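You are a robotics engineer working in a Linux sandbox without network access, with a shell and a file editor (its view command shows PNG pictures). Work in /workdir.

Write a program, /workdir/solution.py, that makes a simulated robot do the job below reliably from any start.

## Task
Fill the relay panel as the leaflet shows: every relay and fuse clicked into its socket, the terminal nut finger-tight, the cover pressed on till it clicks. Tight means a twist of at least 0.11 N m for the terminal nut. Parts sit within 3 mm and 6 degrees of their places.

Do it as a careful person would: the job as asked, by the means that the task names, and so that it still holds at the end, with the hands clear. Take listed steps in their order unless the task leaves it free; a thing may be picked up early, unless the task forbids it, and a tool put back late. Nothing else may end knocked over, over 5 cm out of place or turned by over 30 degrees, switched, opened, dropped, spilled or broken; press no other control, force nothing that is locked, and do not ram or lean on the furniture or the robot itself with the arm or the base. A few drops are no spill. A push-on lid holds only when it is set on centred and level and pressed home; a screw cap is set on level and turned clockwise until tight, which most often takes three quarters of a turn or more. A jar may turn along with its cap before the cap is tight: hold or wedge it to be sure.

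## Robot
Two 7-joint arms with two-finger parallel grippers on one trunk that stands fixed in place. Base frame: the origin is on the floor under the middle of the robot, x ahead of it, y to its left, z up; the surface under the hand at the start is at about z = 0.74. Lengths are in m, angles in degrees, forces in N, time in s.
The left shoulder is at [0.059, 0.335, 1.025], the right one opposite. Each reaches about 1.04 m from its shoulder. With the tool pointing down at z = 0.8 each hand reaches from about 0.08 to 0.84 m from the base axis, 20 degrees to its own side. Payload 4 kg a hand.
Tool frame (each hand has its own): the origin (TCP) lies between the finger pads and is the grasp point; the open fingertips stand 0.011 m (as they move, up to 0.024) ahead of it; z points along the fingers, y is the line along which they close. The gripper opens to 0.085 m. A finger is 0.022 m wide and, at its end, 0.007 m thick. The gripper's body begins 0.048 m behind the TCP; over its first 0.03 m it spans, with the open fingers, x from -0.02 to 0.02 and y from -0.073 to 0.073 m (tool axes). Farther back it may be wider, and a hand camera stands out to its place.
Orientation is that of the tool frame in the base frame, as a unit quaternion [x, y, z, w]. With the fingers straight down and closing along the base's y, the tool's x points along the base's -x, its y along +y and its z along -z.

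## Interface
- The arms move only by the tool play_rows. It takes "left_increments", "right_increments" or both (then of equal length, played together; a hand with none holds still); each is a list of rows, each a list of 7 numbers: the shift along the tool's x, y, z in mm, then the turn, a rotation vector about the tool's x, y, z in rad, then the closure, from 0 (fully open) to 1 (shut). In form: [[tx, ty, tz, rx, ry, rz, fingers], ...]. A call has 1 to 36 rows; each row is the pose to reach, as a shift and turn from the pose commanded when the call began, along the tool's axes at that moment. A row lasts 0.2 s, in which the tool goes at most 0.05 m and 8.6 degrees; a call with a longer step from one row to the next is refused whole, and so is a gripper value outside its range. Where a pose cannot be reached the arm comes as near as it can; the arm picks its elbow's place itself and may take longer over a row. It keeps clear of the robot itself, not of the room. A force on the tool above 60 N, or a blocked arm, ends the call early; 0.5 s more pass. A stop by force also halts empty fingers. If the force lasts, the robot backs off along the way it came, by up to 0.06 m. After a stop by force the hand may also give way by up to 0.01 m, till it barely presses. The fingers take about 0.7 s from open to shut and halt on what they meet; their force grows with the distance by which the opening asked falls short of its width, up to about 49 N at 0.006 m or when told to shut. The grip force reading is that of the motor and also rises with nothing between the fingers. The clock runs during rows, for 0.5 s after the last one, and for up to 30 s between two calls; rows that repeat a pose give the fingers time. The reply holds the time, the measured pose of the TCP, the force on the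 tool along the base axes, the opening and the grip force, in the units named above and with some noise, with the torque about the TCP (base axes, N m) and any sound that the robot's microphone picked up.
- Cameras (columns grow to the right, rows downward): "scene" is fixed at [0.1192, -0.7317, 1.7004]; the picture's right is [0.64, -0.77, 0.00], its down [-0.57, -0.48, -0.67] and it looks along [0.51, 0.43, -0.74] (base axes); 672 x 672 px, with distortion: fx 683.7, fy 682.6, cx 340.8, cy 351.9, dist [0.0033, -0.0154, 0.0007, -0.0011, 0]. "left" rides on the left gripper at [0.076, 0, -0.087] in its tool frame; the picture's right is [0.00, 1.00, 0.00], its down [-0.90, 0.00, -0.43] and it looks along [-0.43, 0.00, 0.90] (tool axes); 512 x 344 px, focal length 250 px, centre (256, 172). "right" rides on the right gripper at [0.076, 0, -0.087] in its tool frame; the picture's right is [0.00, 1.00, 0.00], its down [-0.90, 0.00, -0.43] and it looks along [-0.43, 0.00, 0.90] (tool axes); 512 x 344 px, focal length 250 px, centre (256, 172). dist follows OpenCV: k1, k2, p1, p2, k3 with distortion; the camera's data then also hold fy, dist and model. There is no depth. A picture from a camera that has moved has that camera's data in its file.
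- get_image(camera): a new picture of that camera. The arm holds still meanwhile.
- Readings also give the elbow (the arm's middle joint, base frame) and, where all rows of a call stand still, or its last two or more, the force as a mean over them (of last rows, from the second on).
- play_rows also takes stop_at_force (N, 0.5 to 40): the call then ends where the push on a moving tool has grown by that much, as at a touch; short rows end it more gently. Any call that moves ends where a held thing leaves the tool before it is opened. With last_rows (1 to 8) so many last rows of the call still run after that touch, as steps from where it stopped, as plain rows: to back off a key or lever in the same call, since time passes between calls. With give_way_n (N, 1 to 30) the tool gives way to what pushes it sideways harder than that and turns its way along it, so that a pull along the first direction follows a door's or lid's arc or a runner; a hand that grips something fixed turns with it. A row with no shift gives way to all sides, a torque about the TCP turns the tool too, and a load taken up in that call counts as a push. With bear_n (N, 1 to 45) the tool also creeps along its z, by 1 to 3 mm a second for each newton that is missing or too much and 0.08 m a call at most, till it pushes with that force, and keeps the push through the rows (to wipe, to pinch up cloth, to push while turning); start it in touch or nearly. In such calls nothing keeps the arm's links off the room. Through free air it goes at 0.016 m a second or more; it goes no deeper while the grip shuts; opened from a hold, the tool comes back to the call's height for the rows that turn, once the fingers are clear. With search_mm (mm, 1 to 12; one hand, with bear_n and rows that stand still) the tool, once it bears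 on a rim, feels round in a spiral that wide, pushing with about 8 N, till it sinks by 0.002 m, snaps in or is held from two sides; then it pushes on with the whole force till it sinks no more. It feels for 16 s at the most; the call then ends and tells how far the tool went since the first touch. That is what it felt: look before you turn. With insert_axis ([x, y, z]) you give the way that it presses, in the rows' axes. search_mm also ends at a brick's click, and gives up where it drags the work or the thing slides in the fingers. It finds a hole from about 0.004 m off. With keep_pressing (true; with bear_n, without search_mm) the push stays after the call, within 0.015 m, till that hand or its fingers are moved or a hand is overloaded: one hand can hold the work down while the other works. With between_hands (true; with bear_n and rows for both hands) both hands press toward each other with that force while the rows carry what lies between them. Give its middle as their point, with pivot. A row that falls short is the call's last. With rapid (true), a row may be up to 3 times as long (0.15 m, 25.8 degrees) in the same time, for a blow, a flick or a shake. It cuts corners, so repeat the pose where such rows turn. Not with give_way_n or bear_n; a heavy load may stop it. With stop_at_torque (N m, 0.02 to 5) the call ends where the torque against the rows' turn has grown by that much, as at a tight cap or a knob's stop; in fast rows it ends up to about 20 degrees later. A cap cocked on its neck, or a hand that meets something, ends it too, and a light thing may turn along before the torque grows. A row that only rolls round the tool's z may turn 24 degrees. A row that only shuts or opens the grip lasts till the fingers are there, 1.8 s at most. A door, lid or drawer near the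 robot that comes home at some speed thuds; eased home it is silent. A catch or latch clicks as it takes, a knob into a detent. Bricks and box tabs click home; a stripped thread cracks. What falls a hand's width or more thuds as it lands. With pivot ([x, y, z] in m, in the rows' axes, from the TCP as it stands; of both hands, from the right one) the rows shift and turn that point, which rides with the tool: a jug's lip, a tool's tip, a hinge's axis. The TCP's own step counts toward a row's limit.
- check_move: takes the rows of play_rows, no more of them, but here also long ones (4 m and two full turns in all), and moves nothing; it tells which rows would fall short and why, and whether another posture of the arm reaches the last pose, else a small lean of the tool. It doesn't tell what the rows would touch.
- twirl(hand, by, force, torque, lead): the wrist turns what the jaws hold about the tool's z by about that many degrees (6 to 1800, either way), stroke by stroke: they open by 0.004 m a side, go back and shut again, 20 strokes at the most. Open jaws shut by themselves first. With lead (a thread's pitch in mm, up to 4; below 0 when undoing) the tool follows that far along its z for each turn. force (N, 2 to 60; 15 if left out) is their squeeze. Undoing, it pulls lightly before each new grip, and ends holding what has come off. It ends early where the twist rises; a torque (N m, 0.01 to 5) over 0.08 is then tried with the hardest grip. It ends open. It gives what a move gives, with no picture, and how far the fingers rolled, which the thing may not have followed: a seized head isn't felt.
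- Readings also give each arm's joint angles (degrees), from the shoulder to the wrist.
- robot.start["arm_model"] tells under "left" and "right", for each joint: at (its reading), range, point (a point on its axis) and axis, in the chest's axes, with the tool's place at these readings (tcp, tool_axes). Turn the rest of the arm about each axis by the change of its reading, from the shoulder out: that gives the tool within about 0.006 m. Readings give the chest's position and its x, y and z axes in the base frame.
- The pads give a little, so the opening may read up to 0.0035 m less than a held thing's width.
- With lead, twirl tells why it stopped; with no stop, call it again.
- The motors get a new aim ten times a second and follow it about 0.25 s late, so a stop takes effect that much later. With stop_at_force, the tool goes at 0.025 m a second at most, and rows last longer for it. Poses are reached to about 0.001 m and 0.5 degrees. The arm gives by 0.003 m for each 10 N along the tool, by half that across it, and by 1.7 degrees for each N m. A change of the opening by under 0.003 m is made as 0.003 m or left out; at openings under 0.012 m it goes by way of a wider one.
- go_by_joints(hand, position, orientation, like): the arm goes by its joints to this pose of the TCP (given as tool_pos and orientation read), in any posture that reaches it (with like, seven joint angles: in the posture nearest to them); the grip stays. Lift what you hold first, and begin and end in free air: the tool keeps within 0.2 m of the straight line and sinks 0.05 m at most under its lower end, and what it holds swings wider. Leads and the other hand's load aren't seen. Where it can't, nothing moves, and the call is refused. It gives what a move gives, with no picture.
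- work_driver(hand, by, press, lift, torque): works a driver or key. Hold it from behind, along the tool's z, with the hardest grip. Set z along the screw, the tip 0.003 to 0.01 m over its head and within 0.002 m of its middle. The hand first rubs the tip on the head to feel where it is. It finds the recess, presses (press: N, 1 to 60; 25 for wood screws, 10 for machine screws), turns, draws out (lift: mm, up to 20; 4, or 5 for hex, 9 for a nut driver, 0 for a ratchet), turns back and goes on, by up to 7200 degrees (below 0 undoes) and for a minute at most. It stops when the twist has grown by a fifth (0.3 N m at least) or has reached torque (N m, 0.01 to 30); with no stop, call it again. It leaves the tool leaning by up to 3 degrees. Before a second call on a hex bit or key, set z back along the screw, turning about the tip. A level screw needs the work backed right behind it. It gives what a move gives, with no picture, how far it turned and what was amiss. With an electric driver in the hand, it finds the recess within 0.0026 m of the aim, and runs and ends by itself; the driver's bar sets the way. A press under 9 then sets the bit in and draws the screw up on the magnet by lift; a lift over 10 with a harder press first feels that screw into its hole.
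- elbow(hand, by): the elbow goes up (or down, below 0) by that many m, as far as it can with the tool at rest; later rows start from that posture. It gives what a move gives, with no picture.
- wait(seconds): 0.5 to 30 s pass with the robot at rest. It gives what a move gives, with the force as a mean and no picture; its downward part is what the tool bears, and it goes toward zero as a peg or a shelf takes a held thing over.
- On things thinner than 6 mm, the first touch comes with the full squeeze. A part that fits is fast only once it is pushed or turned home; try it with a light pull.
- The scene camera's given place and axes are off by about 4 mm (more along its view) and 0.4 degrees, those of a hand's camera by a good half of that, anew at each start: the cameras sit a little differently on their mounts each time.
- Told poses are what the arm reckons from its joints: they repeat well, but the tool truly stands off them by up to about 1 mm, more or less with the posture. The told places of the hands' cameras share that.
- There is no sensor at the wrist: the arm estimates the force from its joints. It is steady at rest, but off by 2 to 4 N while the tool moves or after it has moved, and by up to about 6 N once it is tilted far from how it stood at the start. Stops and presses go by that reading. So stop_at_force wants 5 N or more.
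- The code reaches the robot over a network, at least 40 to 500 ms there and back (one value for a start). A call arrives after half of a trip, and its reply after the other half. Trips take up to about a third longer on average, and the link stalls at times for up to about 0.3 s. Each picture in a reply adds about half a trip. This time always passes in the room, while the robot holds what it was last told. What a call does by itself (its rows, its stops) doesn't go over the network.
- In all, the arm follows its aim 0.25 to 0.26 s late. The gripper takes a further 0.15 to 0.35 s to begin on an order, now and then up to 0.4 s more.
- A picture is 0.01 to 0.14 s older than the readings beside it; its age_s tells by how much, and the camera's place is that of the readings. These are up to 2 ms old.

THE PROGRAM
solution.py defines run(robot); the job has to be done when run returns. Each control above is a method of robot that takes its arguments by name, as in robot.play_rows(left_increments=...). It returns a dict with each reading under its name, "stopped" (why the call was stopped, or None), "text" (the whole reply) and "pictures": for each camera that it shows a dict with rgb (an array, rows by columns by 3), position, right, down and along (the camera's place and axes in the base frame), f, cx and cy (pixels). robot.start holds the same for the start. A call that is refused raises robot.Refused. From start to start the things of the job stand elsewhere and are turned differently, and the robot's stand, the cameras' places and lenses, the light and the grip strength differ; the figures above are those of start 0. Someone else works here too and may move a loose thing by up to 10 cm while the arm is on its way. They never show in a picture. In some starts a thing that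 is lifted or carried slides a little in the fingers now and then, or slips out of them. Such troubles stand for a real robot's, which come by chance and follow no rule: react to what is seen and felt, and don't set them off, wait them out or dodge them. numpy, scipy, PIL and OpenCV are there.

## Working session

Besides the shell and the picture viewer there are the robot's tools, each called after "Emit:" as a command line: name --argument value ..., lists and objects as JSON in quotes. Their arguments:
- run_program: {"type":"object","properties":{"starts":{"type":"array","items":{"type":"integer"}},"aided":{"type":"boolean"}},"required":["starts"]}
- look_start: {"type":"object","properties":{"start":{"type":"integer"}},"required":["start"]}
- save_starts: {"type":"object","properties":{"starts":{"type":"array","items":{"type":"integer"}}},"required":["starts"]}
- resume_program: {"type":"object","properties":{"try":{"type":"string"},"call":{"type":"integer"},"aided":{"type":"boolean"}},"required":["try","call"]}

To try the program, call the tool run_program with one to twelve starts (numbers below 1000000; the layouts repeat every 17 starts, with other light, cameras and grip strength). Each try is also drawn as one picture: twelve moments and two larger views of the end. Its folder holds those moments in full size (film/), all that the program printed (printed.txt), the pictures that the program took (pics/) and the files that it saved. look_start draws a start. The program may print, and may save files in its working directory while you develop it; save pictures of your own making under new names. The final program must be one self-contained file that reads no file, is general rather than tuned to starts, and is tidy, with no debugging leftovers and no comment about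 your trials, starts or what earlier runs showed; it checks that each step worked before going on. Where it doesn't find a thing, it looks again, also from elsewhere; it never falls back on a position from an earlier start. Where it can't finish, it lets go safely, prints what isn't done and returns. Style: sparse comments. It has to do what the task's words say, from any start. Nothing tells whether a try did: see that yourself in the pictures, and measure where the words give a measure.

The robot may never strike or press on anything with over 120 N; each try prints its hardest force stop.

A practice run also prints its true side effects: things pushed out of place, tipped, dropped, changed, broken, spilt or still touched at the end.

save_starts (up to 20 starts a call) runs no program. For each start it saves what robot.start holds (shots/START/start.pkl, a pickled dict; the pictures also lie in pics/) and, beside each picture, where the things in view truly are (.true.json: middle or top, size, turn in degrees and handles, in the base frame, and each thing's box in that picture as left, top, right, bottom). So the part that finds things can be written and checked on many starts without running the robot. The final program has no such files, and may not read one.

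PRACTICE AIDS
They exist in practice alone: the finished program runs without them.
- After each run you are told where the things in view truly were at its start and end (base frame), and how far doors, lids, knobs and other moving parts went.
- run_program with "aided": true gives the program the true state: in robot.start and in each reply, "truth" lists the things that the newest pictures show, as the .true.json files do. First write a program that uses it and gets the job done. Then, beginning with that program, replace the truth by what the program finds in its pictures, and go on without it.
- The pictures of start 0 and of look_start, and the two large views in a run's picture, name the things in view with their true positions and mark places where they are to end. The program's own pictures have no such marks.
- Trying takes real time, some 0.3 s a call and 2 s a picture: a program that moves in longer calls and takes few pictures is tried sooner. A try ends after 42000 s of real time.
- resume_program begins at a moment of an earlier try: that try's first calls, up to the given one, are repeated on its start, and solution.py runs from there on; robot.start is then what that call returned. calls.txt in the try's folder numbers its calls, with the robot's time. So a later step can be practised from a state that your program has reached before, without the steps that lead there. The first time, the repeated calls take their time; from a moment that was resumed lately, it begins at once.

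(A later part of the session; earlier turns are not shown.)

```bash
cd /workdir && uniq -c runs/034_start313/printed.txt | head -30; tail -45 runs/034_start313/calls.txt | cut -c1-260; ls runs/034_start313 runs/034_start313/pics | tail -30
```

```text
     97 Setback: the left arm finds no clear way.
      1 Not done: black relay, grey relay, red fuse, yellow fuse, orange fuse, green fuse, blue fuse, green fuse, blue fuse, yellow fuse, red fuse, orange fuse, nut, cover.
187 404.6 s go_by_joints
188 418.1 s go_by_joints
189 419.1 s play_rows
190 419.5 s get_image
191 421.8 s play_rows
192 422.2 s get_image
193 423.8 s play_rows
194 424.2 s get_image
195 426.1 s play_rows
196 427.3 s play_rows
197 430.7 s play_rows
198 432.9 s play_rows
199 434.5 s play_rows
200 435.9 s play_rows
201 437.6 s play_rows
202 439.1 s play_rows
203 440.9 s play_rows
204 442.4 s play_rows
205 444.1 s play_rows
206 445.7 s play_rows
207 448.3 s play_rows
208 449.6 s play_rows
209 450.8 s play_rows
210 451.9 s play_rows
211 453.1 s play_rows
212 454.2 s play_rows
213 455.4 s play_rows
214 456.6 s play_rows
215 457.7 s play_rows
216 458.9 s play_rows
217 460.1 s play_rows
218 461.2 s play_rows
219 462.3 s play_rows
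220 463.5 s play_rows
221 464.6 s play_rows
222 465.9 s play_rows
223 467.0 s play_rows
224 468.2 s play_rows
225 469.4 s play_rows
226 470.6 s play_rows
227 471.7 s play_rows
228 472.9 s play_rows
229 474.1 s play_rows
230 475.2 s play_rows
231 476.4 s play_rows
155_left.json
155_left.png
156_right.json
156_right.png
163_right.json
163_right.png
176_left.json
176_left.png
178_left.json
178_left.png
180_left.json
180_left.png
191_left.json
191_left.png
194_right.json
194_right.png
196_right.json
196_right.png
204_left.json
204_left.png
205_right.json
205_right.png
212_right.json
212_right.png
225_left.json
225_left.png
228_left.json
228_left.png
230_left.json
230_left.png
```

View /workdir/runs/034_start313/film.png

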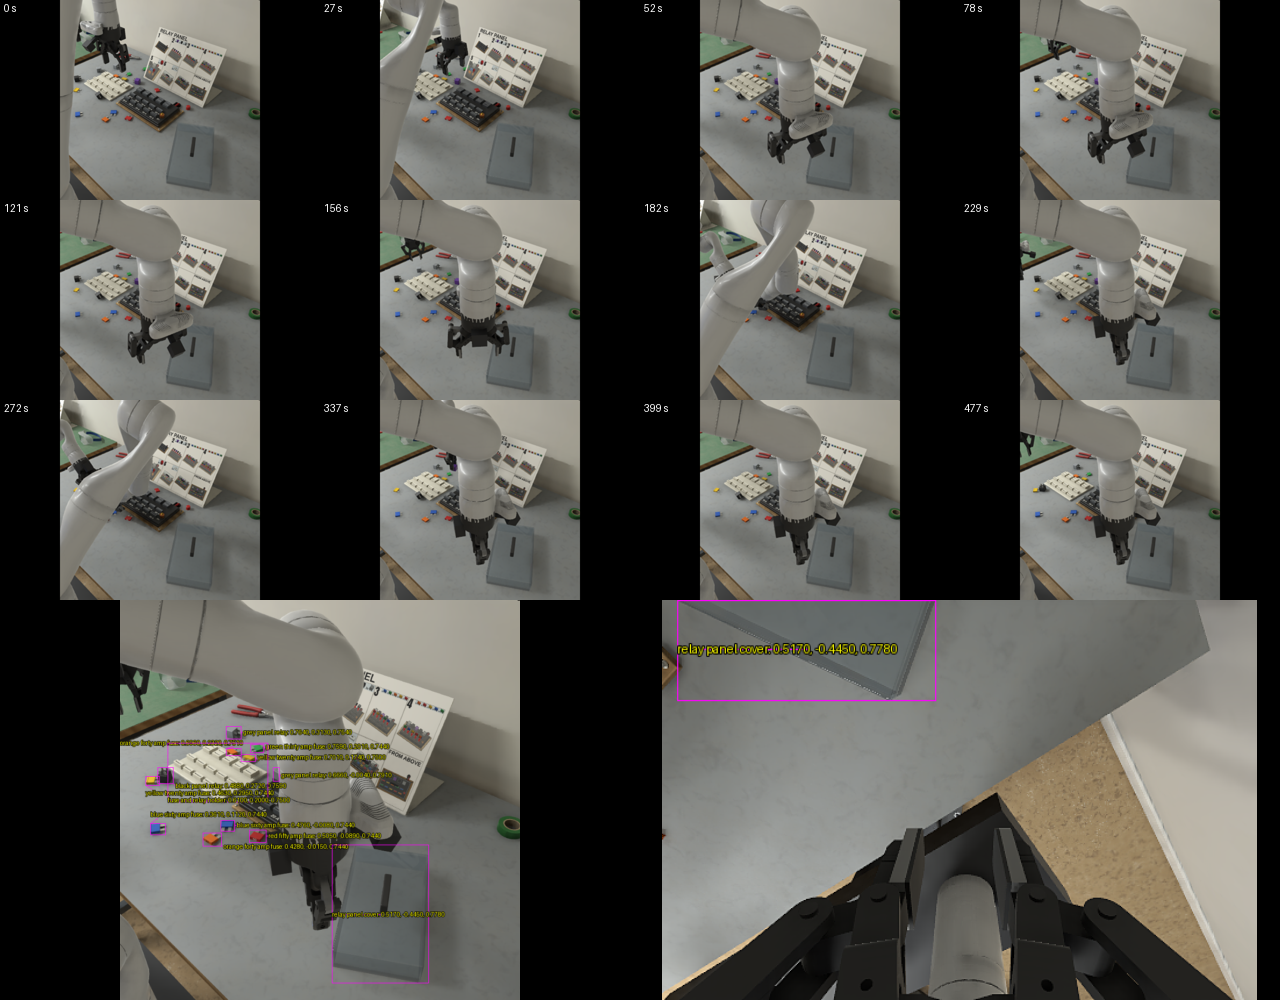

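```bash
cd /workdir && cat src/g_bench.py
```

```text
# ---------------------------------------------------------------- what is known of the table

STOCK = Counter((kind, colour) for step in STEPS[:-1] for kind, colour, _ in step)
DULL = ("grey", "black")
LEAST_QUALITY = {"grey": 0.04, "black": 0.17}
CLEAR_QUALITY = 0.4


class Bench:
    def __init__(self):
        self.panel = self.tray = self.leaflet = self.cover = self.tray_place = None
        self.loose, self.seated, self.ruled_out = [], [], []

    def fixtures(self, but=None):
        things = [(self.panel, PANEL_BOXES), (self.tray, TRAY_BOXES)]
        if self.leaflet is not None:
            things.append((self.leaflet @ LEAFLET_FACE, LEAFLET_BOXES))
        things += [(part.T, part.kind.boxes) for part in (*self.seated, self.cover) if part and part is not but]
        return [(T, boxes) for T, boxes in things if T is not None]

    def things(self, but=None):
        return self.fixtures(but) + [(part.T, part.kind.boxes) for part in self.loose if part is not but]

    def solids(self, but=None, more=()):
        walls = [] if self.panel is None else [(shift(*self.panel[:3, 3]), WALLS)]
        return Solids([TABLE_TOP, *walls, *self.things(but), *more])

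    def missing(self):
        return STOCK - Counter((part.kind, part.colour) for part in self.loose + self.seated)

    def undone(self, steps):
        """The parts of these steps that are not on their places."""
        return [(kind, colour, place) for step in steps for kind, colour, place in step
                if not any(np.allclose(part.T, self.panel @ place) for part in self.seated)]

    def of_sort(self, kind, colour):
        return [part for part in self.loose if (part.kind, part.colour) == (kind, colour)]

    def find_fixtures(self, views, cameras):
        """Finds the large things in views from all over the table, and blocks them out of these views."""
        self.tray = self.leaflet = self.cover = None
        if self.panel is None:
            found = [search_flat(views, probes, range(-30, 31, 2)) for probes in (PANEL_PROBES, TRAY_PROBES)]
            if found[0][1] < 0.35:
                raise Trouble("the panel is not to be seen")
            shapes, poses = zip(*((shape, T) for shape, (T, score) in zip((PANEL, TRAY), found) if score > 0.35))
            radii = (6, 6, 5, 5, 4, 4, 3, 3, 2, 2, 2, 1.5, 1.5, 1.5)
            self.panel = adjust(views, shapes, poses, (5, 5, 0, 0, 0, 2), radii, cameras)[0]
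        self.block_out(views)
        self.tray = find_flat(views, TRAY, TRAY_PROBES, range(-44, 45, 2), 0.5)
        self.tray_place = self.tray if self.tray_place is None else self.tray_place
        self.block_out(views)
        self.leaflet = find_flat(views, LEAFLET, LEAFLET_PROBES, range(-44, 45, 2), 0.5)
        self.find_cover(views)
        self.block_out(views)

    def find_cover(self, views):
        T = find_flat(views, COVER.whole, COVER_PROBES, range(0, 180, 4), 0.6)
        self.cover = None if T is None else Part(COVER, "black", T)

    def update_cover(self, views):
        """Measures the cover by its handle; tells whether that is still there, and if not, looks for it."""
        fit = Fit(views, "black", self.cover.at)
        self.cover.T = fit.settle(COVER.bare, self.cover.T, (6, 6, 1.5, 0.5, 0.5, 4), (3 * MM, MM, 0))
        if fit.quality(COVER.bare, self.cover.T) > 0.35:
            return True
        self.find_cover(views)
        return False

    def block_out(self, views, but=None):
        for view, (T, boxes) in itertools.product(views, self.fixtures(but)):
            view.block(T, boxes)

    def over_panel(self, point):
        return (np.abs(apply(inv(self.panel), point)[:2]) < PANEL_BOXES[1][1, :2]).all()

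    def on_tray(self, point):
        return self.tray is not None and (np.abs(apply(inv(self.tray), point)[:2]) < TRAY_BOXES[0][1, :2] + 0.01).all()

    def harmless(self, part, pull):
        """As much of a pull on a part as would leave the tray near its place if that came along; or None."""
        if not self.on_tray(part.at):
            return pull
        pull = unit(pull) * min(np.linalg.norm(pull), 0.035)
        return pull if np.linalg.norm((self.tray - self.tray_place)[:3, 3] + pull) < 0.042 else None

    def blends_in(self, part):
        """Whether a part lies where it looks too much like the panel to be measured in the usual way."""
        return part.colour in DULL and self.over_panel(part.at)

    def has_room(self, part):
        return (self.solids(part).distances(apply(part.T, part.kind.filling[::7])).min(0) < -MM).mean() < 0.25

    def credible(self, part):
        """Whether a part shows clearly enough, and can be where it seems to be."""
        return (part.quality > LEAST_QUALITY.get(part.colour, 0.25) and not self.blends_in(part) and self.has_room(part)
                and part.at[0] > 0.2 and abs(part.at[1] - self.panel[1, 3]) < 0.64)

    def make_out(self, views, kind, colour, near):
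        """Fits a part near a point; a coloured one that shows poorly may lie under others, and is tried as such."""
        fits = [fit_part(views, kind, colour, near)]
        others = [part for part in self.loose if part.colour != colour and np.linalg.norm(part.at - near) < 0.035]
        if others and colour in HUES and fits[0].quality < CLEAR_QUALITY:
            fits.append(fit_part([view.behind(others) for view in views], kind, colour, near))
        return max(fits, key=lambda fit: fit.quality)

    def unexplained(self, views, colour):
        """Spots of a colour, with their merits, that are neither known parts nor ruled out."""
        known = [part.at for part in self.loose if part.colour == colour]
        known += [at for at, shade in self.ruled_out if shade == colour]
        return [(near, merit) for near, merit in spots(views, colour)[:8]
                if all(np.linalg.norm((near - at)[:2]) > 12 * MM for at in known)]

    def discover(self, views, least=0.0):
        """Looks in these views for the parts whose places are not known, and that show at least so clearly."""
        found = []
        for colour in sorted({colour for _, colour in self.missing()}):
            for near, merit in self.unexplained(views, colour):
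                if len(seeing := best_views(views, near, 6)) > 1:
                    fits = [self.make_out(seeing, kind, colour, near) for kind in KINDS[colour]]
                    part = max(fits, key=lambda fit: fit.quality)
                    found.append((part.quality + 0.5 * merit - 0.2 * self.over_panel(part.at), part))
        for _, part in sorted(found, key=lambda entry: -entry[0]):
            if (part.kind, part.colour) in self.missing() and part.quality > least and self.credible(part):
                self.loose.append(part)

    def discover_fallen(self, views):
        """Looks for dull relays on the panel, in views that were compared with those of the empty panel."""
        places = [near for near, merit in spots(views, "changed") if merit > 0.25 and self.over_panel(near)]
        found = [fit_fallen(views, np.r_[near[:2], TABLE + 53 * MM], self.solids()) for near in places]
        for part in sorted(found, key=lambda part: -part.quality):
            if (RELAY, part.colour) in self.missing() and self.has_room(part):
                self.loose.append(part)

    def update(self, views, around):
        """Measures the loose parts around a point anew, and forgets those that are no longer there."""
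        for part in [part for part in self.loose if np.linalg.norm(part.at - around) < 0.09]:
            seeing = best_views(views, part.at, 6)
            if len(seeing) < 2:
                continue
            before = part.at
            new = self.make_out(seeing, part.kind, part.colour, before)
            part.T, part.quality = new.T, new.quality
            if not self.credible(part):
                self.loose.remove(part)
                self.ruled_out.append((before, part.colour))
        self.discover(views)

    def free_spot(self):
        """A place on the table within easy reach of both hands, with room around it."""
        grid = np.array([(x, y, TABLE) for x in np.arange(0.39, 0.53, 0.015) for y in np.arange(-0.4, 0.4, 0.015)])
        room = Solids(self.things()).distances(grid).min(0)
        return grid[np.argmax(np.minimum(room, 0.08) - 0.08 * np.linalg.norm((grid - STATION)[:, :2], axis=1))]
```

```bash
cd /workdir && cat src/h_job.py
```

```text
# ---------------------------------------------------------------- moving and looking

class Worker:
    def __init__(self, robot):
        self.rig, self.bench = Rig(robot), Bench()
        self.random = np.random.default_rng(1)
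        self.empty_panel = []

    def solids(self, arm, but=None):
        """All that an arm has to keep clear of, the other hand included."""
        other = self.rig.other(arm)
        load = [(other.T @ other.load.T, other.load.kind.boxes)] if other.load else []
        return self.bench.solids(but, [hand(other.T, other.width), *load])

    def take_way(self, arm, T):
        """Goes to a pose by the lowest way that is clear; False if there is none."""
        rig, solids = self.rig, self.solids(arm)
        near = np.less(gap(arm.aim, T), (0.2, 25)).all() and arm.solve(T, arm.q) is not None
        if near and is_clear(solids, arm, straight(arm.aim, T)):
            with suppress(Refusal):
                rig.move(arm, T)
                return True
        goal = arm.solve(T)
        if goal is None:
            raise Trouble(f"a pose is out of the {arm.side} arm's reach")
        for height in (0, 0.84, 0.87, 0.9, 0.93, 0.97, 1.02, 1.09):
            start, end = raised(arm.aim, height), raised(T, height)
            q0, q1 = arm.solve(start, arm.q) if height else arm.q, arm.solve(end, goal)
            path = q0 is not None and q1 is not None and joint_path(arm, q0, q1)
            if path and is_clear(solids, arm, straight(arm.aim, start) + path + straight(end, T)):
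                self.note(height=height) if height > 0.88 and arm.load else None  # dev
                try:
                    rig.move(arm, start)
                    rig.swing(arm, end, q1)
                except Refusal:
                    continue
                rig.move(arm, T)
                return True
        self.note(detour=np.round(T[:3, 3], 2))  # dev
        return False

    def travel(self, arm, T):
        """Goes to a pose, if need be by way of the free room on the arm's own side."""
        if self.take_way(arm, T):
            return
        for yaw, height in itertools.product((0, 90, -90), (0.88, 1.0) if arm.load else (1.0,)):
            via = downward((0.44, arm.sign * 0.25, height), bearing(T[:3, 0]) + yaw)
            if arm.solve(via) is not None and self.take_way(arm, via) and self.take_way(arm, T):
                return
        raise Barred(f"the {arm.side} arm finds no clear way")

    def park(self, arm):
        place = np.array([0.29, arm.sign * 0.48, 1.02])
        if np.linalg.norm(arm.T[:3, 3] - place) > 0.03:
            q = arm.solve(downward(place, 0))
            q[6] = np.clip(0, arm.q[6] - 1, arm.q[6] + 1)
            self.travel(arm, arm.forward(q)[0])

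    def make_room(self, arm):
        """Parks the other arm; if this one bars its way, this one goes first."""
        try:
            self.park(self.rig.other(arm))
        except Barred:
            self.park(arm)
            self.park(self.rig.other(arm))

    def go(self, arm, T):
        self.make_room(arm)
        self.travel(arm, T)

    def develop(self, arm, shot):
        picture, hands = shot
        view = View(picture, arm.camera)
        for T, boxes in hands:
            view.block(T, boxes)
        return view

    def look(self, arm, but=None):
        view = self.develop(arm, self.rig.shoot(arm))
        self.bench.block_out([view], but)
        return view

    def look_around(self, arm, hover, point, width, but=None, **spread):
        """Views of a point from several sides; the hand ends at the hover pose."""
        views = []
        self.make_room(arm)
        for T in viewpoints(arm, hover, point, self.solids(arm), width, **spread):
            self.travel(arm, T)
            self.rig.grip(arm, width)
            views.append(self.look(arm, but))
        return views

    def survey(self):
        """Looks over the whole table with both hands' cameras, from other places each time; gives the views."""
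        rig, bench, views = self.rig, self.bench, []
        offset = self.random.uniform(-1, 1, 3) * (0.04, 0.05, 0.02) * (rig.arms[0].camera is not None)
        for arm in rig.arms[::-1]:
            shots = []
            rig.grip(arm, OPEN)
            for T in survey_poses(arm):
                if arm.solve(shift(*offset) @ T) is not None:
                    self.go(arm, shift(*offset) @ T)
                    shots.append(rig.shoot(arm))
            arm.camera = arm.camera or Camera(table_colour([picture for picture, _ in shots]))
            views += [self.develop(arm, shot) for shot in shots]
        bench.find_fixtures(views, [arm.camera for arm in rig.arms])
        bench.loose = []
        bench.discover(views, CLEAR_QUALITY)
        bench.discover(views)
        if not self.empty_panel:
            self.picture_panel()
        return views

    def picture_panel(self):
        """Takes views of the panel while it is empty, to compare later ones with."""
        arms = sorted(self.rig.arms, key=lambda arm: np.linalg.norm(arm.shoulder - self.bench.panel[:3, 3]))
        views = {}
        for arm in arms:
            for k, T in enumerate(panel_poses(arm, self.bench.panel)):
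                if k not in views and arm.solve(T) is not None and self.bench.solids().admit(T, OPEN, 0.015, 0.012):
                    self.go(arm, T)
                    views[k] = arm, T, self.look(arm)
        self.empty_panel = list(views.values())

    def search_panel(self):
        """Looks on the panel for the dull relays that are missing."""
        if any(colour in DULL for _, colour in self.bench.missing()):
            views = []
            for arm, T, earlier in self.empty_panel:
                self.go(arm, T)
                self.rig.grip(arm, OPEN)
                views.append(self.look(arm))
                views[-1].compare(earlier, 36 * MM)
            self.bench.discover(views)
            self.bench.discover_fallen(views)

    def search_near(self, point):
        """Looks for missing parts around a point."""
        arm = min(self.rig.arms, key=lambda arm: np.linalg.norm(arm.shoulder - point))
        point = np.array([np.clip(point[0], 0.38, 0.72), np.clip(point[1], -0.55, 0.55), TABLE])
        away = (point - arm.shoulder) * (1, 1, 0)
        over = point + 0.17 * UP - unit(away) * max(0.0, np.linalg.norm(away) - 0.66)
        for yaw in (0, -90 * arm.sign):
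            missing = self.bench.missing()
            views = self.look_around(arm, downward(over, yaw), point, OPEN, count=3, scale=1.5)
            self.bench.discover(views)
            if self.bench.missing() != missing:
                return

    def search_cover(self, lost):
        """Looks for the cover under the place where it was last, however it may lie there."""
        for arm in self.rig.arms:
            self.rig.grip(arm, 0.04)
            self.rig.line(arm, raised(arm.aim, 1.0))
        arm = min(self.rig.arms, key=lambda arm: np.linalg.norm(arm.shoulder - lost.at))
        hover = downward(np.r_[lost.at[:2] - self.random.uniform((0.06, -0.03), (0.12, 0.03)), 0.98], 180)
        cover = fit_cover(self.look_around(arm, hover, lost.at - 0.04 * UP, 0.04, count=3, scale=1.5), lost.T)
        self.note(cover=cover.at, quality=cover.quality, tilt=angle(cover.T[:3, 2], UP))  # dev
        self.bench.cover = cover if cover.quality > 0.3 else None

    def look_at_load(self, arm, holder):
        """A view by an arm's camera, placed in the frame of the tool that holds a load."""
        view = self.look(arm)
        view.told = inv(holder.T) @ view.told
        return view

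    def measure_load(self, arm, views, spread):
        """Measures how the load sits; a change no larger than the pictures' own error counts half."""
        part = arm.load
        T, part.quality = fit_load(views, part, spread)
        if np.less(gap(part.T, T), (4 * MM / spread[0], 9 / spread[0])).all():
            T = part.T @ twist(untwist(inv(part.T) @ T) / 2)
        T = squared(replace(part, T=T), arm.span)
        part.T = part.T if T is None else T
```

```bash
cd /workdir && cat src/i_steps.py
```

```text
# ---------------------------------------------------------------- the job

class Job(Worker):
    def __init__(self, robot):
        super().__init__(robot)
        self.failed, self.dragged, self.brushed = [], [], []
        self.measured = self.doubted = False
        self.cover_place = self.cover_seen = None

    @contextmanager
    def trying(self, T):
        """Notes a grip that went wrong, so that another is chosen next time."""
        try:
            yield
        except Trouble:
            self.failed.append(T)
            raise

    def may_brush(self, point, reach):
        """Notes the seated parts around a point where the fingers work, so that they are checked afterward."""
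        self.brushed += [part for part in self.bench.seated
                         if part not in self.brushed and np.linalg.norm(part.at - point) < reach]

    def reach_for(self, arm, T, name):
        self.rig.move(arm, T @ shift(z=-0.03), 0.02)
        if self.rig.feel(arm, T) > 2.5 * MM:
            raise Trouble(f"the fingers met something on their way to the {name}")

    def close_on(self, arm, part, slack=0.0, least=OPEN):
        """Shuts the fingers on a part, and takes it as the load if the opening fits it or is over the least."""
        self.rig.grip(arm, 0)
        load = replace(part, T=inv(arm.T) @ part.T)
        T = squared(load, arm.width, slack)
        if T is not None:
            arm.load, arm.span = replace(load, T=T), arm.width - slack / 2
        elif arm.width > least:
            arm.load, arm.span = load, least
        else:
            raise Trouble(f"the fingers did not get the {part.name} (opening {arm.width / MM:.0f} mm)")

    def lift(self, arm, way, force=15):
        name = arm.load.name
        if self.rig.feel(arm, shift(*way) @ arm.aim, 5 * MM, force) > 8 * MM:
            self.rig.release(arm, 5 * MM)
            raise Trouble(f"the {name} does not come free")

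    def plan(self, part, seat):
        """The best grip on a loose part, or else the way to drag it to where it can be gripped; or None."""
        arms, bench, solids = self.rig.arms, self.bench, self.bench.solids(part)

        def best_after(pull):
            pulled = replace(part, T=shift(*pull) @ part.T)
            return choose_grip(arms, pulled, seat, solids, self.failed, bearing(bench.panel[:3, 0]))

        def is_good(grip):
            return grip is not None and grip.cost < DRAG_COST

        grip = best_after(np.zeros(3))
        if is_good(grip):
            return grip
        ways = pulls(part, Solids(bench.things(part)), bearing(bench.tray[:3, 0]) if bench.on_tray(part.at) else 0)[:10]
        for way in itertools.chain((way for way in ways if is_good(best_after(way))), ways):
            tried = [level for at, pull, level in self.dragged
                     if np.linalg.norm(part.at - at) < 0.012 and angle(way, pull) < 20]
            levels, pull = [level for level in ("low", "high", "top") if level not in tried], bench.harmless(part, way)
            if pull is not None and (drag := dragging(arms, part, pull, levels, solids, self.failed)):
                return drag
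        return grip

    def size_up(self, part, grip, seat):
        """Measures a part from near, and gives the grip that suits it as it lies."""
        for _ in range(0 if self.bench.blends_in(part) else 3):
            arm, T, before = grip.arm, part.T @ grip.F, part.at
            with self.trying(T):
                self.bench.update(self.look_around(arm, T @ shift(z=-HOVER), before, grip.opening), before)
            if part not in self.bench.loose:
                self.rig.lost = part
                raise Trouble(f"the {part.name} is not where it was seen")
            grip = self.plan(part, seat)
            if grip is None:
                raise Trouble(f"there is no room to grip the {part.name}")
            if grip.arm is arm and np.linalg.norm(part.at - before) < 0.015:
                break
        return grip

    def drag(self, part, grip):
        """Slides a part along with the shut fingertips; it has then to be found anew."""
        rig, arm, T = self.rig, grip.arm, part.T @ grip.F
        self.dragged.append((part.at, grip.pull, grip.purpose))
        if grip.purpose == "top":
            self.reach_for(arm, shift(z=6 * MM) @ T, part.name)
            if rig.feel(arm, shift(z=-6 * MM) @ T, MM, 6) < 1.5 * MM:
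                raise Trouble(f"the fingertips did not meet the {part.name}")
            rig.feel(arm, shift(z=-3 * MM) @ arm.aim, MM, 15)
        else:
            self.reach_for(arm, T, part.name)
        rig.feel(arm, shift(*grip.pull) @ arm.aim, 4 * MM, 12)
        rig.line(arm, shift(*0.015 * UP - 2 * MM * unit(grip.pull)) @ arm.aim, 0.01)
        self.bench.loose.remove(part)
        rig.lost = replace(part, T=shift(*grip.pull * 0.7) @ part.T)

    def take(self, part, grip):
        self.reach_for(grip.arm, part.T @ grip.F, part.name)
        self.close_on(grip.arm, part, least=LEAST_SHARE * grip.width if grip.purpose == "move" else OPEN)
        self.bench.loose.remove(part)
        if self.bench.over_panel(part.at):
            self.lift(grip.arm, 0.04 * UP, 40 if grip.purpose == "seat" else 15)
        else:
            self.lift(grip.arm, 0.02 * (part.T[:3, 2] if part.T[2, 2] > 0.9 else UP))

    def pick(self, part, grip, seat):
        rig, bench = self.rig, self.bench
        grip = self.size_up(part, grip, seat)
        arm, T = grip.arm, part.T @ grip.F
        if bench.over_panel(part.at):
            self.may_brush(part.at, 0.05 if grip.pull is None else 0.07)
        with self.trying(T):
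            self.go(arm, T @ shift(z=-HOVER))
            rig.grip(arm, grip.opening)
            try:
                with rig.visiting(arm, grip.opening):
                    (self.take if grip.pull is None else self.drag)(part, grip)
            except Trouble:
                rig.lost = part
                bench.update(self.look_around(arm, T @ shift(z=-HOVER - 0.03), part.at, grip.opening), part.at)
                raise
        self.measured = grip.purpose == "seat"
        if grip.purpose == "move":
            self.failed.append(T)
            self.lay_down(arm)
        elif grip.pull is not None and bench.on_tray(part.at):
            self.survey()

    def lay_down(self, arm):
        rig, bench, part = self.rig, self.bench, arm.load
        if part.kind is COVER:
            T = seating(arm, inv(part.T), arm.span, self.cover_place, bench.solids())
        else:
            T = resting(arm, bench.free_spot(), bench.solids())
        if T is None:
            raise Trouble(f"there is no place to put the {part.name} down")
        self.go(arm, shift(z=0.04) @ T)
        with rig.visiting(arm):
            rig.move(arm, shift(z=0.02) @ T, 0.02)
            rig.feel(arm, T, 1.5 * MM, 6)
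            part.T = arm.T @ part.T
            if part.kind is COVER:
                bench.cover = part
            else:
                bench.loose.append(part)
            rig.release(arm, 0.012)

    def locate(self, kind, colour):
        """The loose parts of this sort. It first looks for what has gone astray, and all over the table if need be."""
        bench, lost, self.rig.lost = self.bench, self.rig.lost, None
        if lost and (lost.kind, lost.colour) in bench.missing():
            self.search_near(lost.at)
        self.search_panel()
        if not bench.of_sort(kind, colour):
            views = self.survey()
            self.search_panel()
            for near, _ in bench.unexplained(views, colour)[:3]:
                if not bench.of_sort(kind, colour):
                    self.search_near(near)
        if not bench.of_sort(kind, colour):
            bench.ruled_out = []
            raise Stuck(f"no {Part(kind, colour, None).name} is to be seen")
        return bench.of_sort(kind, colour)

    def fetch(self, kind, colour, seat):
        """Picks up such a part, or else does what brings that nearer."""
        parts = self.locate(kind, colour)
        parts = [part for part in parts if self.bench.over_panel(part.at)] or parts
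        if plans := [(grip, part) for part in parts if (grip := self.plan(part, seat))]:
            grip, part = min(plans, key=lambda p: p[0].cost - 2 * p[1].quality)
            return self.pick(part, grip, seat)
        pairs = [(np.linalg.norm(part.at - other.at), other) for part in parts for other in self.bench.loose]
        for distance, other in sorted(pairs, key=lambda pair: pair[0]):
            if 0 < distance < 0.06 and (grip := self.plan(other, None)):
                return self.pick(other, grip, None)
        self.failed, self.dragged = [], []
        self.bench.loose = [part for part in self.bench.loose if part not in parts]
        raise Stuck(f"the {parts[0].name} cannot be gripped")

    def hand_over(self, giver, seat):
        """The other hand takes the part by its top."""
        rig, taker = self.rig, self.rig.other(giver)

        def choose():
            part = replace(giver.load, T=giver.T @ giver.load.T)
            for margin in (1.8 * MM, MM):
                if grip := taking(taker, part, (giver.T, giver.span), seat, self.bench.solids(), margin):
                    return part, grip, part.T @ grip.F
            raise Trouble(f"the {part.name} cannot be handed over as it is held")

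        self.go(giver, presenting(giver, inv(giver.load.T), self.bench.solids()))
        views = [self.look_at_load(giver, giver)]
        part, grip, T = choose()
        for stand in (T @ shift(-0.045, 0, -0.07), T @ shift(0.02, 0, -0.055)):
            if taker.solve(stand) is not None and self.bench.solids().admit(stand, grip.opening):
                self.travel(taker, stand)
                rig.grip(taker, grip.opening)
                views.append(self.look_at_load(taker, giver))
        self.measure_load(giver, views, (1, 1, 2.5))
        part, grip, T = choose()
        self.travel(taker, T @ shift(z=-0.045))
        rig.grip(taker, grip.opening)
        with rig.visiting(taker, grip.opening):
            self.reach_for(taker, T, part.name)
            self.close_on(taker, part, 4 * MM)
            try:
                rig.release(giver, 0.018)
            finally:
                rig.move(giver, giver.aim @ shift(z=-0.06), 0.02)
            taker.span = taker.width
            self.measure_load(taker, [self.look_at_load(arm, taker) for arm in (giver, taker)], (1, 2, 1.5))
        self.measured = True

    def examine(self, arm):
        """Measures a load that is held by its top; a small one is shown to the other hand's camera as well."""
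        other, lookers = self.rig.other(arm), [arm]
        if arm.load.kind is not COVER:
            T, eye = meeting(self.bench.solids(), turn("x", -arm.sign * 45) @ downward((0, 0, 0), 0),
                             turn("x", arm.sign * 45) @ downward((0, 0, 0), -90 * arm.sign) @ shift(z=-0.065))
            self.go(arm, T)
            self.travel(other, eye)
            self.rig.grip(other, 0.05)
            lookers.append(other)
        self.measure_load(arm, [self.look_at_load(each, arm) for each in lookers], (3, 3, 6))
        self.measured = True

    def line_up(self, arm, place):
        """Hovers with the load over its place on the panel; gives the tool pose at which it sits there."""
        bench, part = self.bench, arm.load
        T = seating(arm, inv(part.T), arm.span, bench.panel @ place, bench.solids())
        self.go(arm, shift(z=0.065 if part.kind is COVER else 0.05) @ T)
        view = self.look_at_load(arm, arm)
        seen = fit_load([view], part, (1, 1, 2), False)[0]
        pixels = [view.project(apply(A, corners(part.kind.body)))[0] for A in (part.T, seen)]
        moved = np.linalg.norm(pixels[1] - pixels[0], axis=1).mean()
        self.note(moved=moved, by=untwist(seen @ inv(part.T)) * (1e3, 1e3, 1e3, 57, 57, 57) if part.kind is COVER else 0)  # dev
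        self.doubted = moved > 4.5 and not self.doubted
        if self.doubted:
            self.measured = False
            raise Trouble(f"the {part.name} has slid in the fingers")
        view.block(part.T, [grown(b, 2 * MM) for b in part.kind.boxes])
        view.told = arm.T @ view.told
        panel, = adjust([view], [PANEL], [bench.panel], (1.5, 1.5, 0, 0, 0, 0.2), (4, 3, 2, 2, 1.5, 1.5))
        return panel @ inv(bench.panel) @ T

    def lower(self, arm, T, least, most):
        """Lowers the load toward its seat till it touches, which has to be between these heights over it."""
        self.rig.move(arm, shift(z=most + 0.01) @ T, 0.02)
        self.rig.move(arm, shift(z=most + MM) @ T, 5 * MM)
        height = self.rig.feel(arm, T, MM, 6)
        if not least <= height < most:
            raise Trouble(f"the {arm.load.name} does not stand right on its place")
        return height

    def press_top(self, arm, part, T, aside=0.0):
        """Presses on a part in its socket with the shut fingertips; tells how high over its seat it then stands."""
        rig, top = self.rig, touching(T, apply(part.T, (aside, 0, part.kind.body[1, 2])))
        rig.grip(arm, 0)
        rig.move(arm, shift(z=0.02) @ top, 0.015)
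        if rig.feel(arm, shift(z=-8 * MM) @ top, MM, 6) > 4 * MM:
            rig.shove(arm)
        return arm.T[2, 3] - top[2, 3]

    def press_in(self, arm, part, T):
        """Presses home a part that sticks in its socket; if it still does not click, it is gripped to be drawn out."""
        rig, opening, above = self.rig, arm.width, arm.aim
        for aside in (0, 6 * MM, -6 * MM):
            self.press_top(arm, part, T, aside)
            if rig.clicked():
                return self.bench.seated.append(part)
        rig.move(arm, above, 0.015)
        rig.grip(arm, opening + 4 * MM)
        rig.lost = part
        self.reach_for(arm, shift(z=2 * MM) @ T, part.name)
        self.close_on(arm, part)
        raise Trouble(f"the {part.name} did not click home")

    def recheck(self):
        """Presses again on seated parts that the fingers may have brushed; one that is not home counts as loose."""
        rig, bench = self.rig, self.bench
        for part in [] if rig.holder() else list(self.brushed):
            solids = bench.solids(part)
            for grip, arm in itertools.product(top_grips(part.kind, (0,)), rig.arms):
                if (T := seating(arm, grip.F, grip.width, part.T, solids)) is not None:
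                    self.go(arm, shift(z=0.05) @ T)
                    with rig.visiting(arm):
                        if not -4 * MM < self.press_top(arm, part, T) < 2 * MM:
                            bench.seated.remove(part)
                            rig.lost = part
                    self.brushed.remove(part)
                    break

    def insert(self, arm, place):
        """Presses a relay or fuse into its socket till it clicks."""
        rig, part = self.rig, replace(arm.load, T=self.bench.panel @ place)
        T = self.line_up(arm, place)
        self.measured, rig.sounds = False, ""
        with rig.visiting(arm):
            self.lower(arm, T, 0, 0.0145)
            rig.wiggle_in(arm)
            entered = arm.T[2, 3] - T[2, 3] < 7 * MM
            if entered and not rig.clicked():
                rig.shove(arm)
            if rig.clicked():
                self.bench.seated.append(part)
            elif not (entered and rig.holds_fast(arm)):
                raise Trouble(f"the {part.name} did not go into its socket")
            rig.release(arm, 7 * MM if part.kind is FUSE else 4 * MM)
            rig.move(arm, shift(z=T[2, 3] + 0.035 - arm.aim[2, 3]) @ arm.aim, 0.015)
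            if part not in self.bench.seated:
                self.press_in(arm, part, T)

    def screw_on(self, arm, place):
        """Sets the nut on its stud and turns it tight: in eighths of a turn and a little aside, to spare the fuses."""
        rig, bench, part = self.rig, self.bench, arm.load
        T = self.line_up(arm, place)
        self.measured = False
        with rig.visiting(arm):
            height = self.lower(arm, T, 4 * MM, 0.013)
            part, arm.load = replace(part, T=shift(z=height) @ T @ part.T), None
            start = shift(*(part.at - 2 * MM * bench.panel[:3, 1] - arm.aim[:3, 3])[:2]) @ arm.aim
            self.note(aside=(start - arm.aim)[:2, 3] * 1e3)  # dev
            self.may_brush(part.at, 0.05)

            def stroke(depth, degrees):
                rig.move(arm, start @ shift(z=np.clip(depth, 0, height)) @ turn("z", max(0, -degrees)))
                return rig.twirl(arm, degrees)

            rig.twirl(arm, 45)
            depth, tight = LEAD / 8, 0
            while tight < 2 and depth < height + 3 * MM:
                tight = tight + 1 if stroke(depth, 45) else 0
                depth += LEAD / 8
            self.note(height=height, depth=depth)  # dev
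            if tight < 2 or depth < min(height, THREAD) - 2.5 * MM:
                for back in np.arange(min(depth, height), -MM, -LEAD / 8):
                    stroke(back, -45)
                self.close_on(arm, part)
                self.lift(arm, 0.02 * UP)
                raise Trouble("the nut did not run down its thread")
            bench.seated.append(replace(part, T=bench.panel @ place))
            rig.move(arm, shift(z=0.03) @ arm.aim, 0.015)

    def fetch_cover(self, seat):
        """Takes the cover by its handle; from too far away it is first drawn nearer."""
        rig, bench = self.rig, self.bench
        lost, rig.lost = rig.lost, None
        self.cover_seen = lost if lost and lost.kind is COVER else self.cover_seen
        if bench.cover is None and self.cover_seen:
            with suppress(Trouble):
                self.search_cover(self.cover_seen)
        if bench.cover is None:
            self.survey()
        for looked in (False, True):
            cover = bench.cover
            grip = cover and cover_grip(rig.arms, cover, seat, bench.solids(cover))
            if grip is None:
                bench.cover = None
                raise Stuck("the cover is out of sight or out of reach")
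            arm, T, self.cover_seen = grip.arm, cover.T @ grip.F, replace(cover)
            if not looked:
                views = self.look_around(arm, T @ shift(z=-0.1), cover.at, grip.opening, cover)
                if not bench.update_cover(views):
                    raise Trouble("the cover is not where it was seen")
        self.go(arm, T @ shift(z=-0.05))
        rig.grip(arm, grip.opening)
        with rig.visiting(arm, grip.opening):
            self.reach_for(arm, T, "cover")
            if grip.purpose == "seat":
                self.close_on(arm, cover)
                bench.cover, self.measured = None, True
                if self.cover_place is None:
                    self.cover_place = cover.T
                self.lift(arm, 0.04 * UP)
            else:
                rig.grip(arm, 0.022)
                rig.feel(arm, shift(*0.08 * unit((STATION - cover.at) * (1, 0.2, 0))) @ T, 5 * MM, 12)
                cover.T = arm.T @ inv(grip.F)
                rig.grip(arm, grip.opening)
                rig.move(arm, shift(z=0.04) @ arm.aim, 0.01)

    def press_on(self, arm, place):
        """Sets the cover on the panel and presses it home."""
        rig, part = self.rig, arm.load
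        T = self.line_up(arm, place)
        rig.sounds = ""
        with rig.visiting(arm):
            if self.lower(arm, T, 0, 0.02) > 4.5 * MM:
                rig.wiggle_in(arm)
            for _ in range(2):
                if not rig.clicked() and arm.T[2, 3] - T[2, 3] < 5 * MM:
                    rig.shove(arm)
            if not rig.clicked():
                raise Trouble("the cover did not click home")
            self.bench.seated.append(replace(part, T=self.bench.panel @ place))
            rig.release(arm, 0.03)

    def fit(self, kind, colour, place):
        """Takes such a part step by step to its place on the panel, unless too much goes wrong."""
        rig, bench, count, setbacks = self.rig, self.bench, len(self.bench.seated), 0
        seat = bench.panel @ place
        for _ in range(16):
            arm = rig.holder()
            try:
                if arm is None:
                    setbacks = 0
                    self.fetch_cover(seat) if kind is COVER else self.fetch(kind, colour, seat)
                elif setbacks > 5:
                    rig.lost = replace(arm.load, T=arm.T @ arm.load.T)
                    rig.release(arm, 5 * MM)
                elif setbacks > 2 or (arm.load.kind, arm.load.colour) != (kind, colour):
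                    self.lay_down(arm)
                elif seating(arm, inv(arm.load.T), arm.span, seat, bench.solids()) is not None:
                    if not self.measured:
                        self.examine(arm)
                    else:
                        {NUT: self.screw_on, COVER: self.press_on}.get(kind, self.insert)(arm, place)
                elif kind in (NUT, COVER) or angle(arm.load.T[:3, 2], -UP) < 60:
                    self.lay_down(arm)
                else:
                    self.hand_over(arm, seat)
            except Trouble as trouble:
                print(f"Setback: {trouble}.")
                setbacks += 1
                if isinstance(trouble, Stuck):
                    return
            if len(bench.seated) > count:
                return

    def insist(self, action, *arguments):
        for _ in range(3):
            try:
                return action(*arguments)
            except Trouble as trouble:
                print(f"Setback: {trouble}.")

    def work(self):
        self.insist(self.survey)
        for count in range(1, len(STEPS) + 1) if self.bench.panel is not None else ():
            for _ in range(3):
                for item in self.bench.undone(STEPS[:count]):
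                    self.fit(*item)
                    self.insist(self.recheck)
            if self.bench.undone(STEPS[:count]):
                break
        self.insist(lambda: self.rig.holder() and self.lay_down(self.rig.holder()))
        for arm in self.rig.arms:
            self.insist(self.park, arm)
        undone = [Part(kind, colour, None).name for kind, colour, _ in self.bench.undone(STEPS)]
        if undone:
            print(f"Not done: {', '.join(undone)}.")
        else:
            print("All parts are in, the nut is tight and the cover is on.")


def run(robot):
    Job(robot).work()
```

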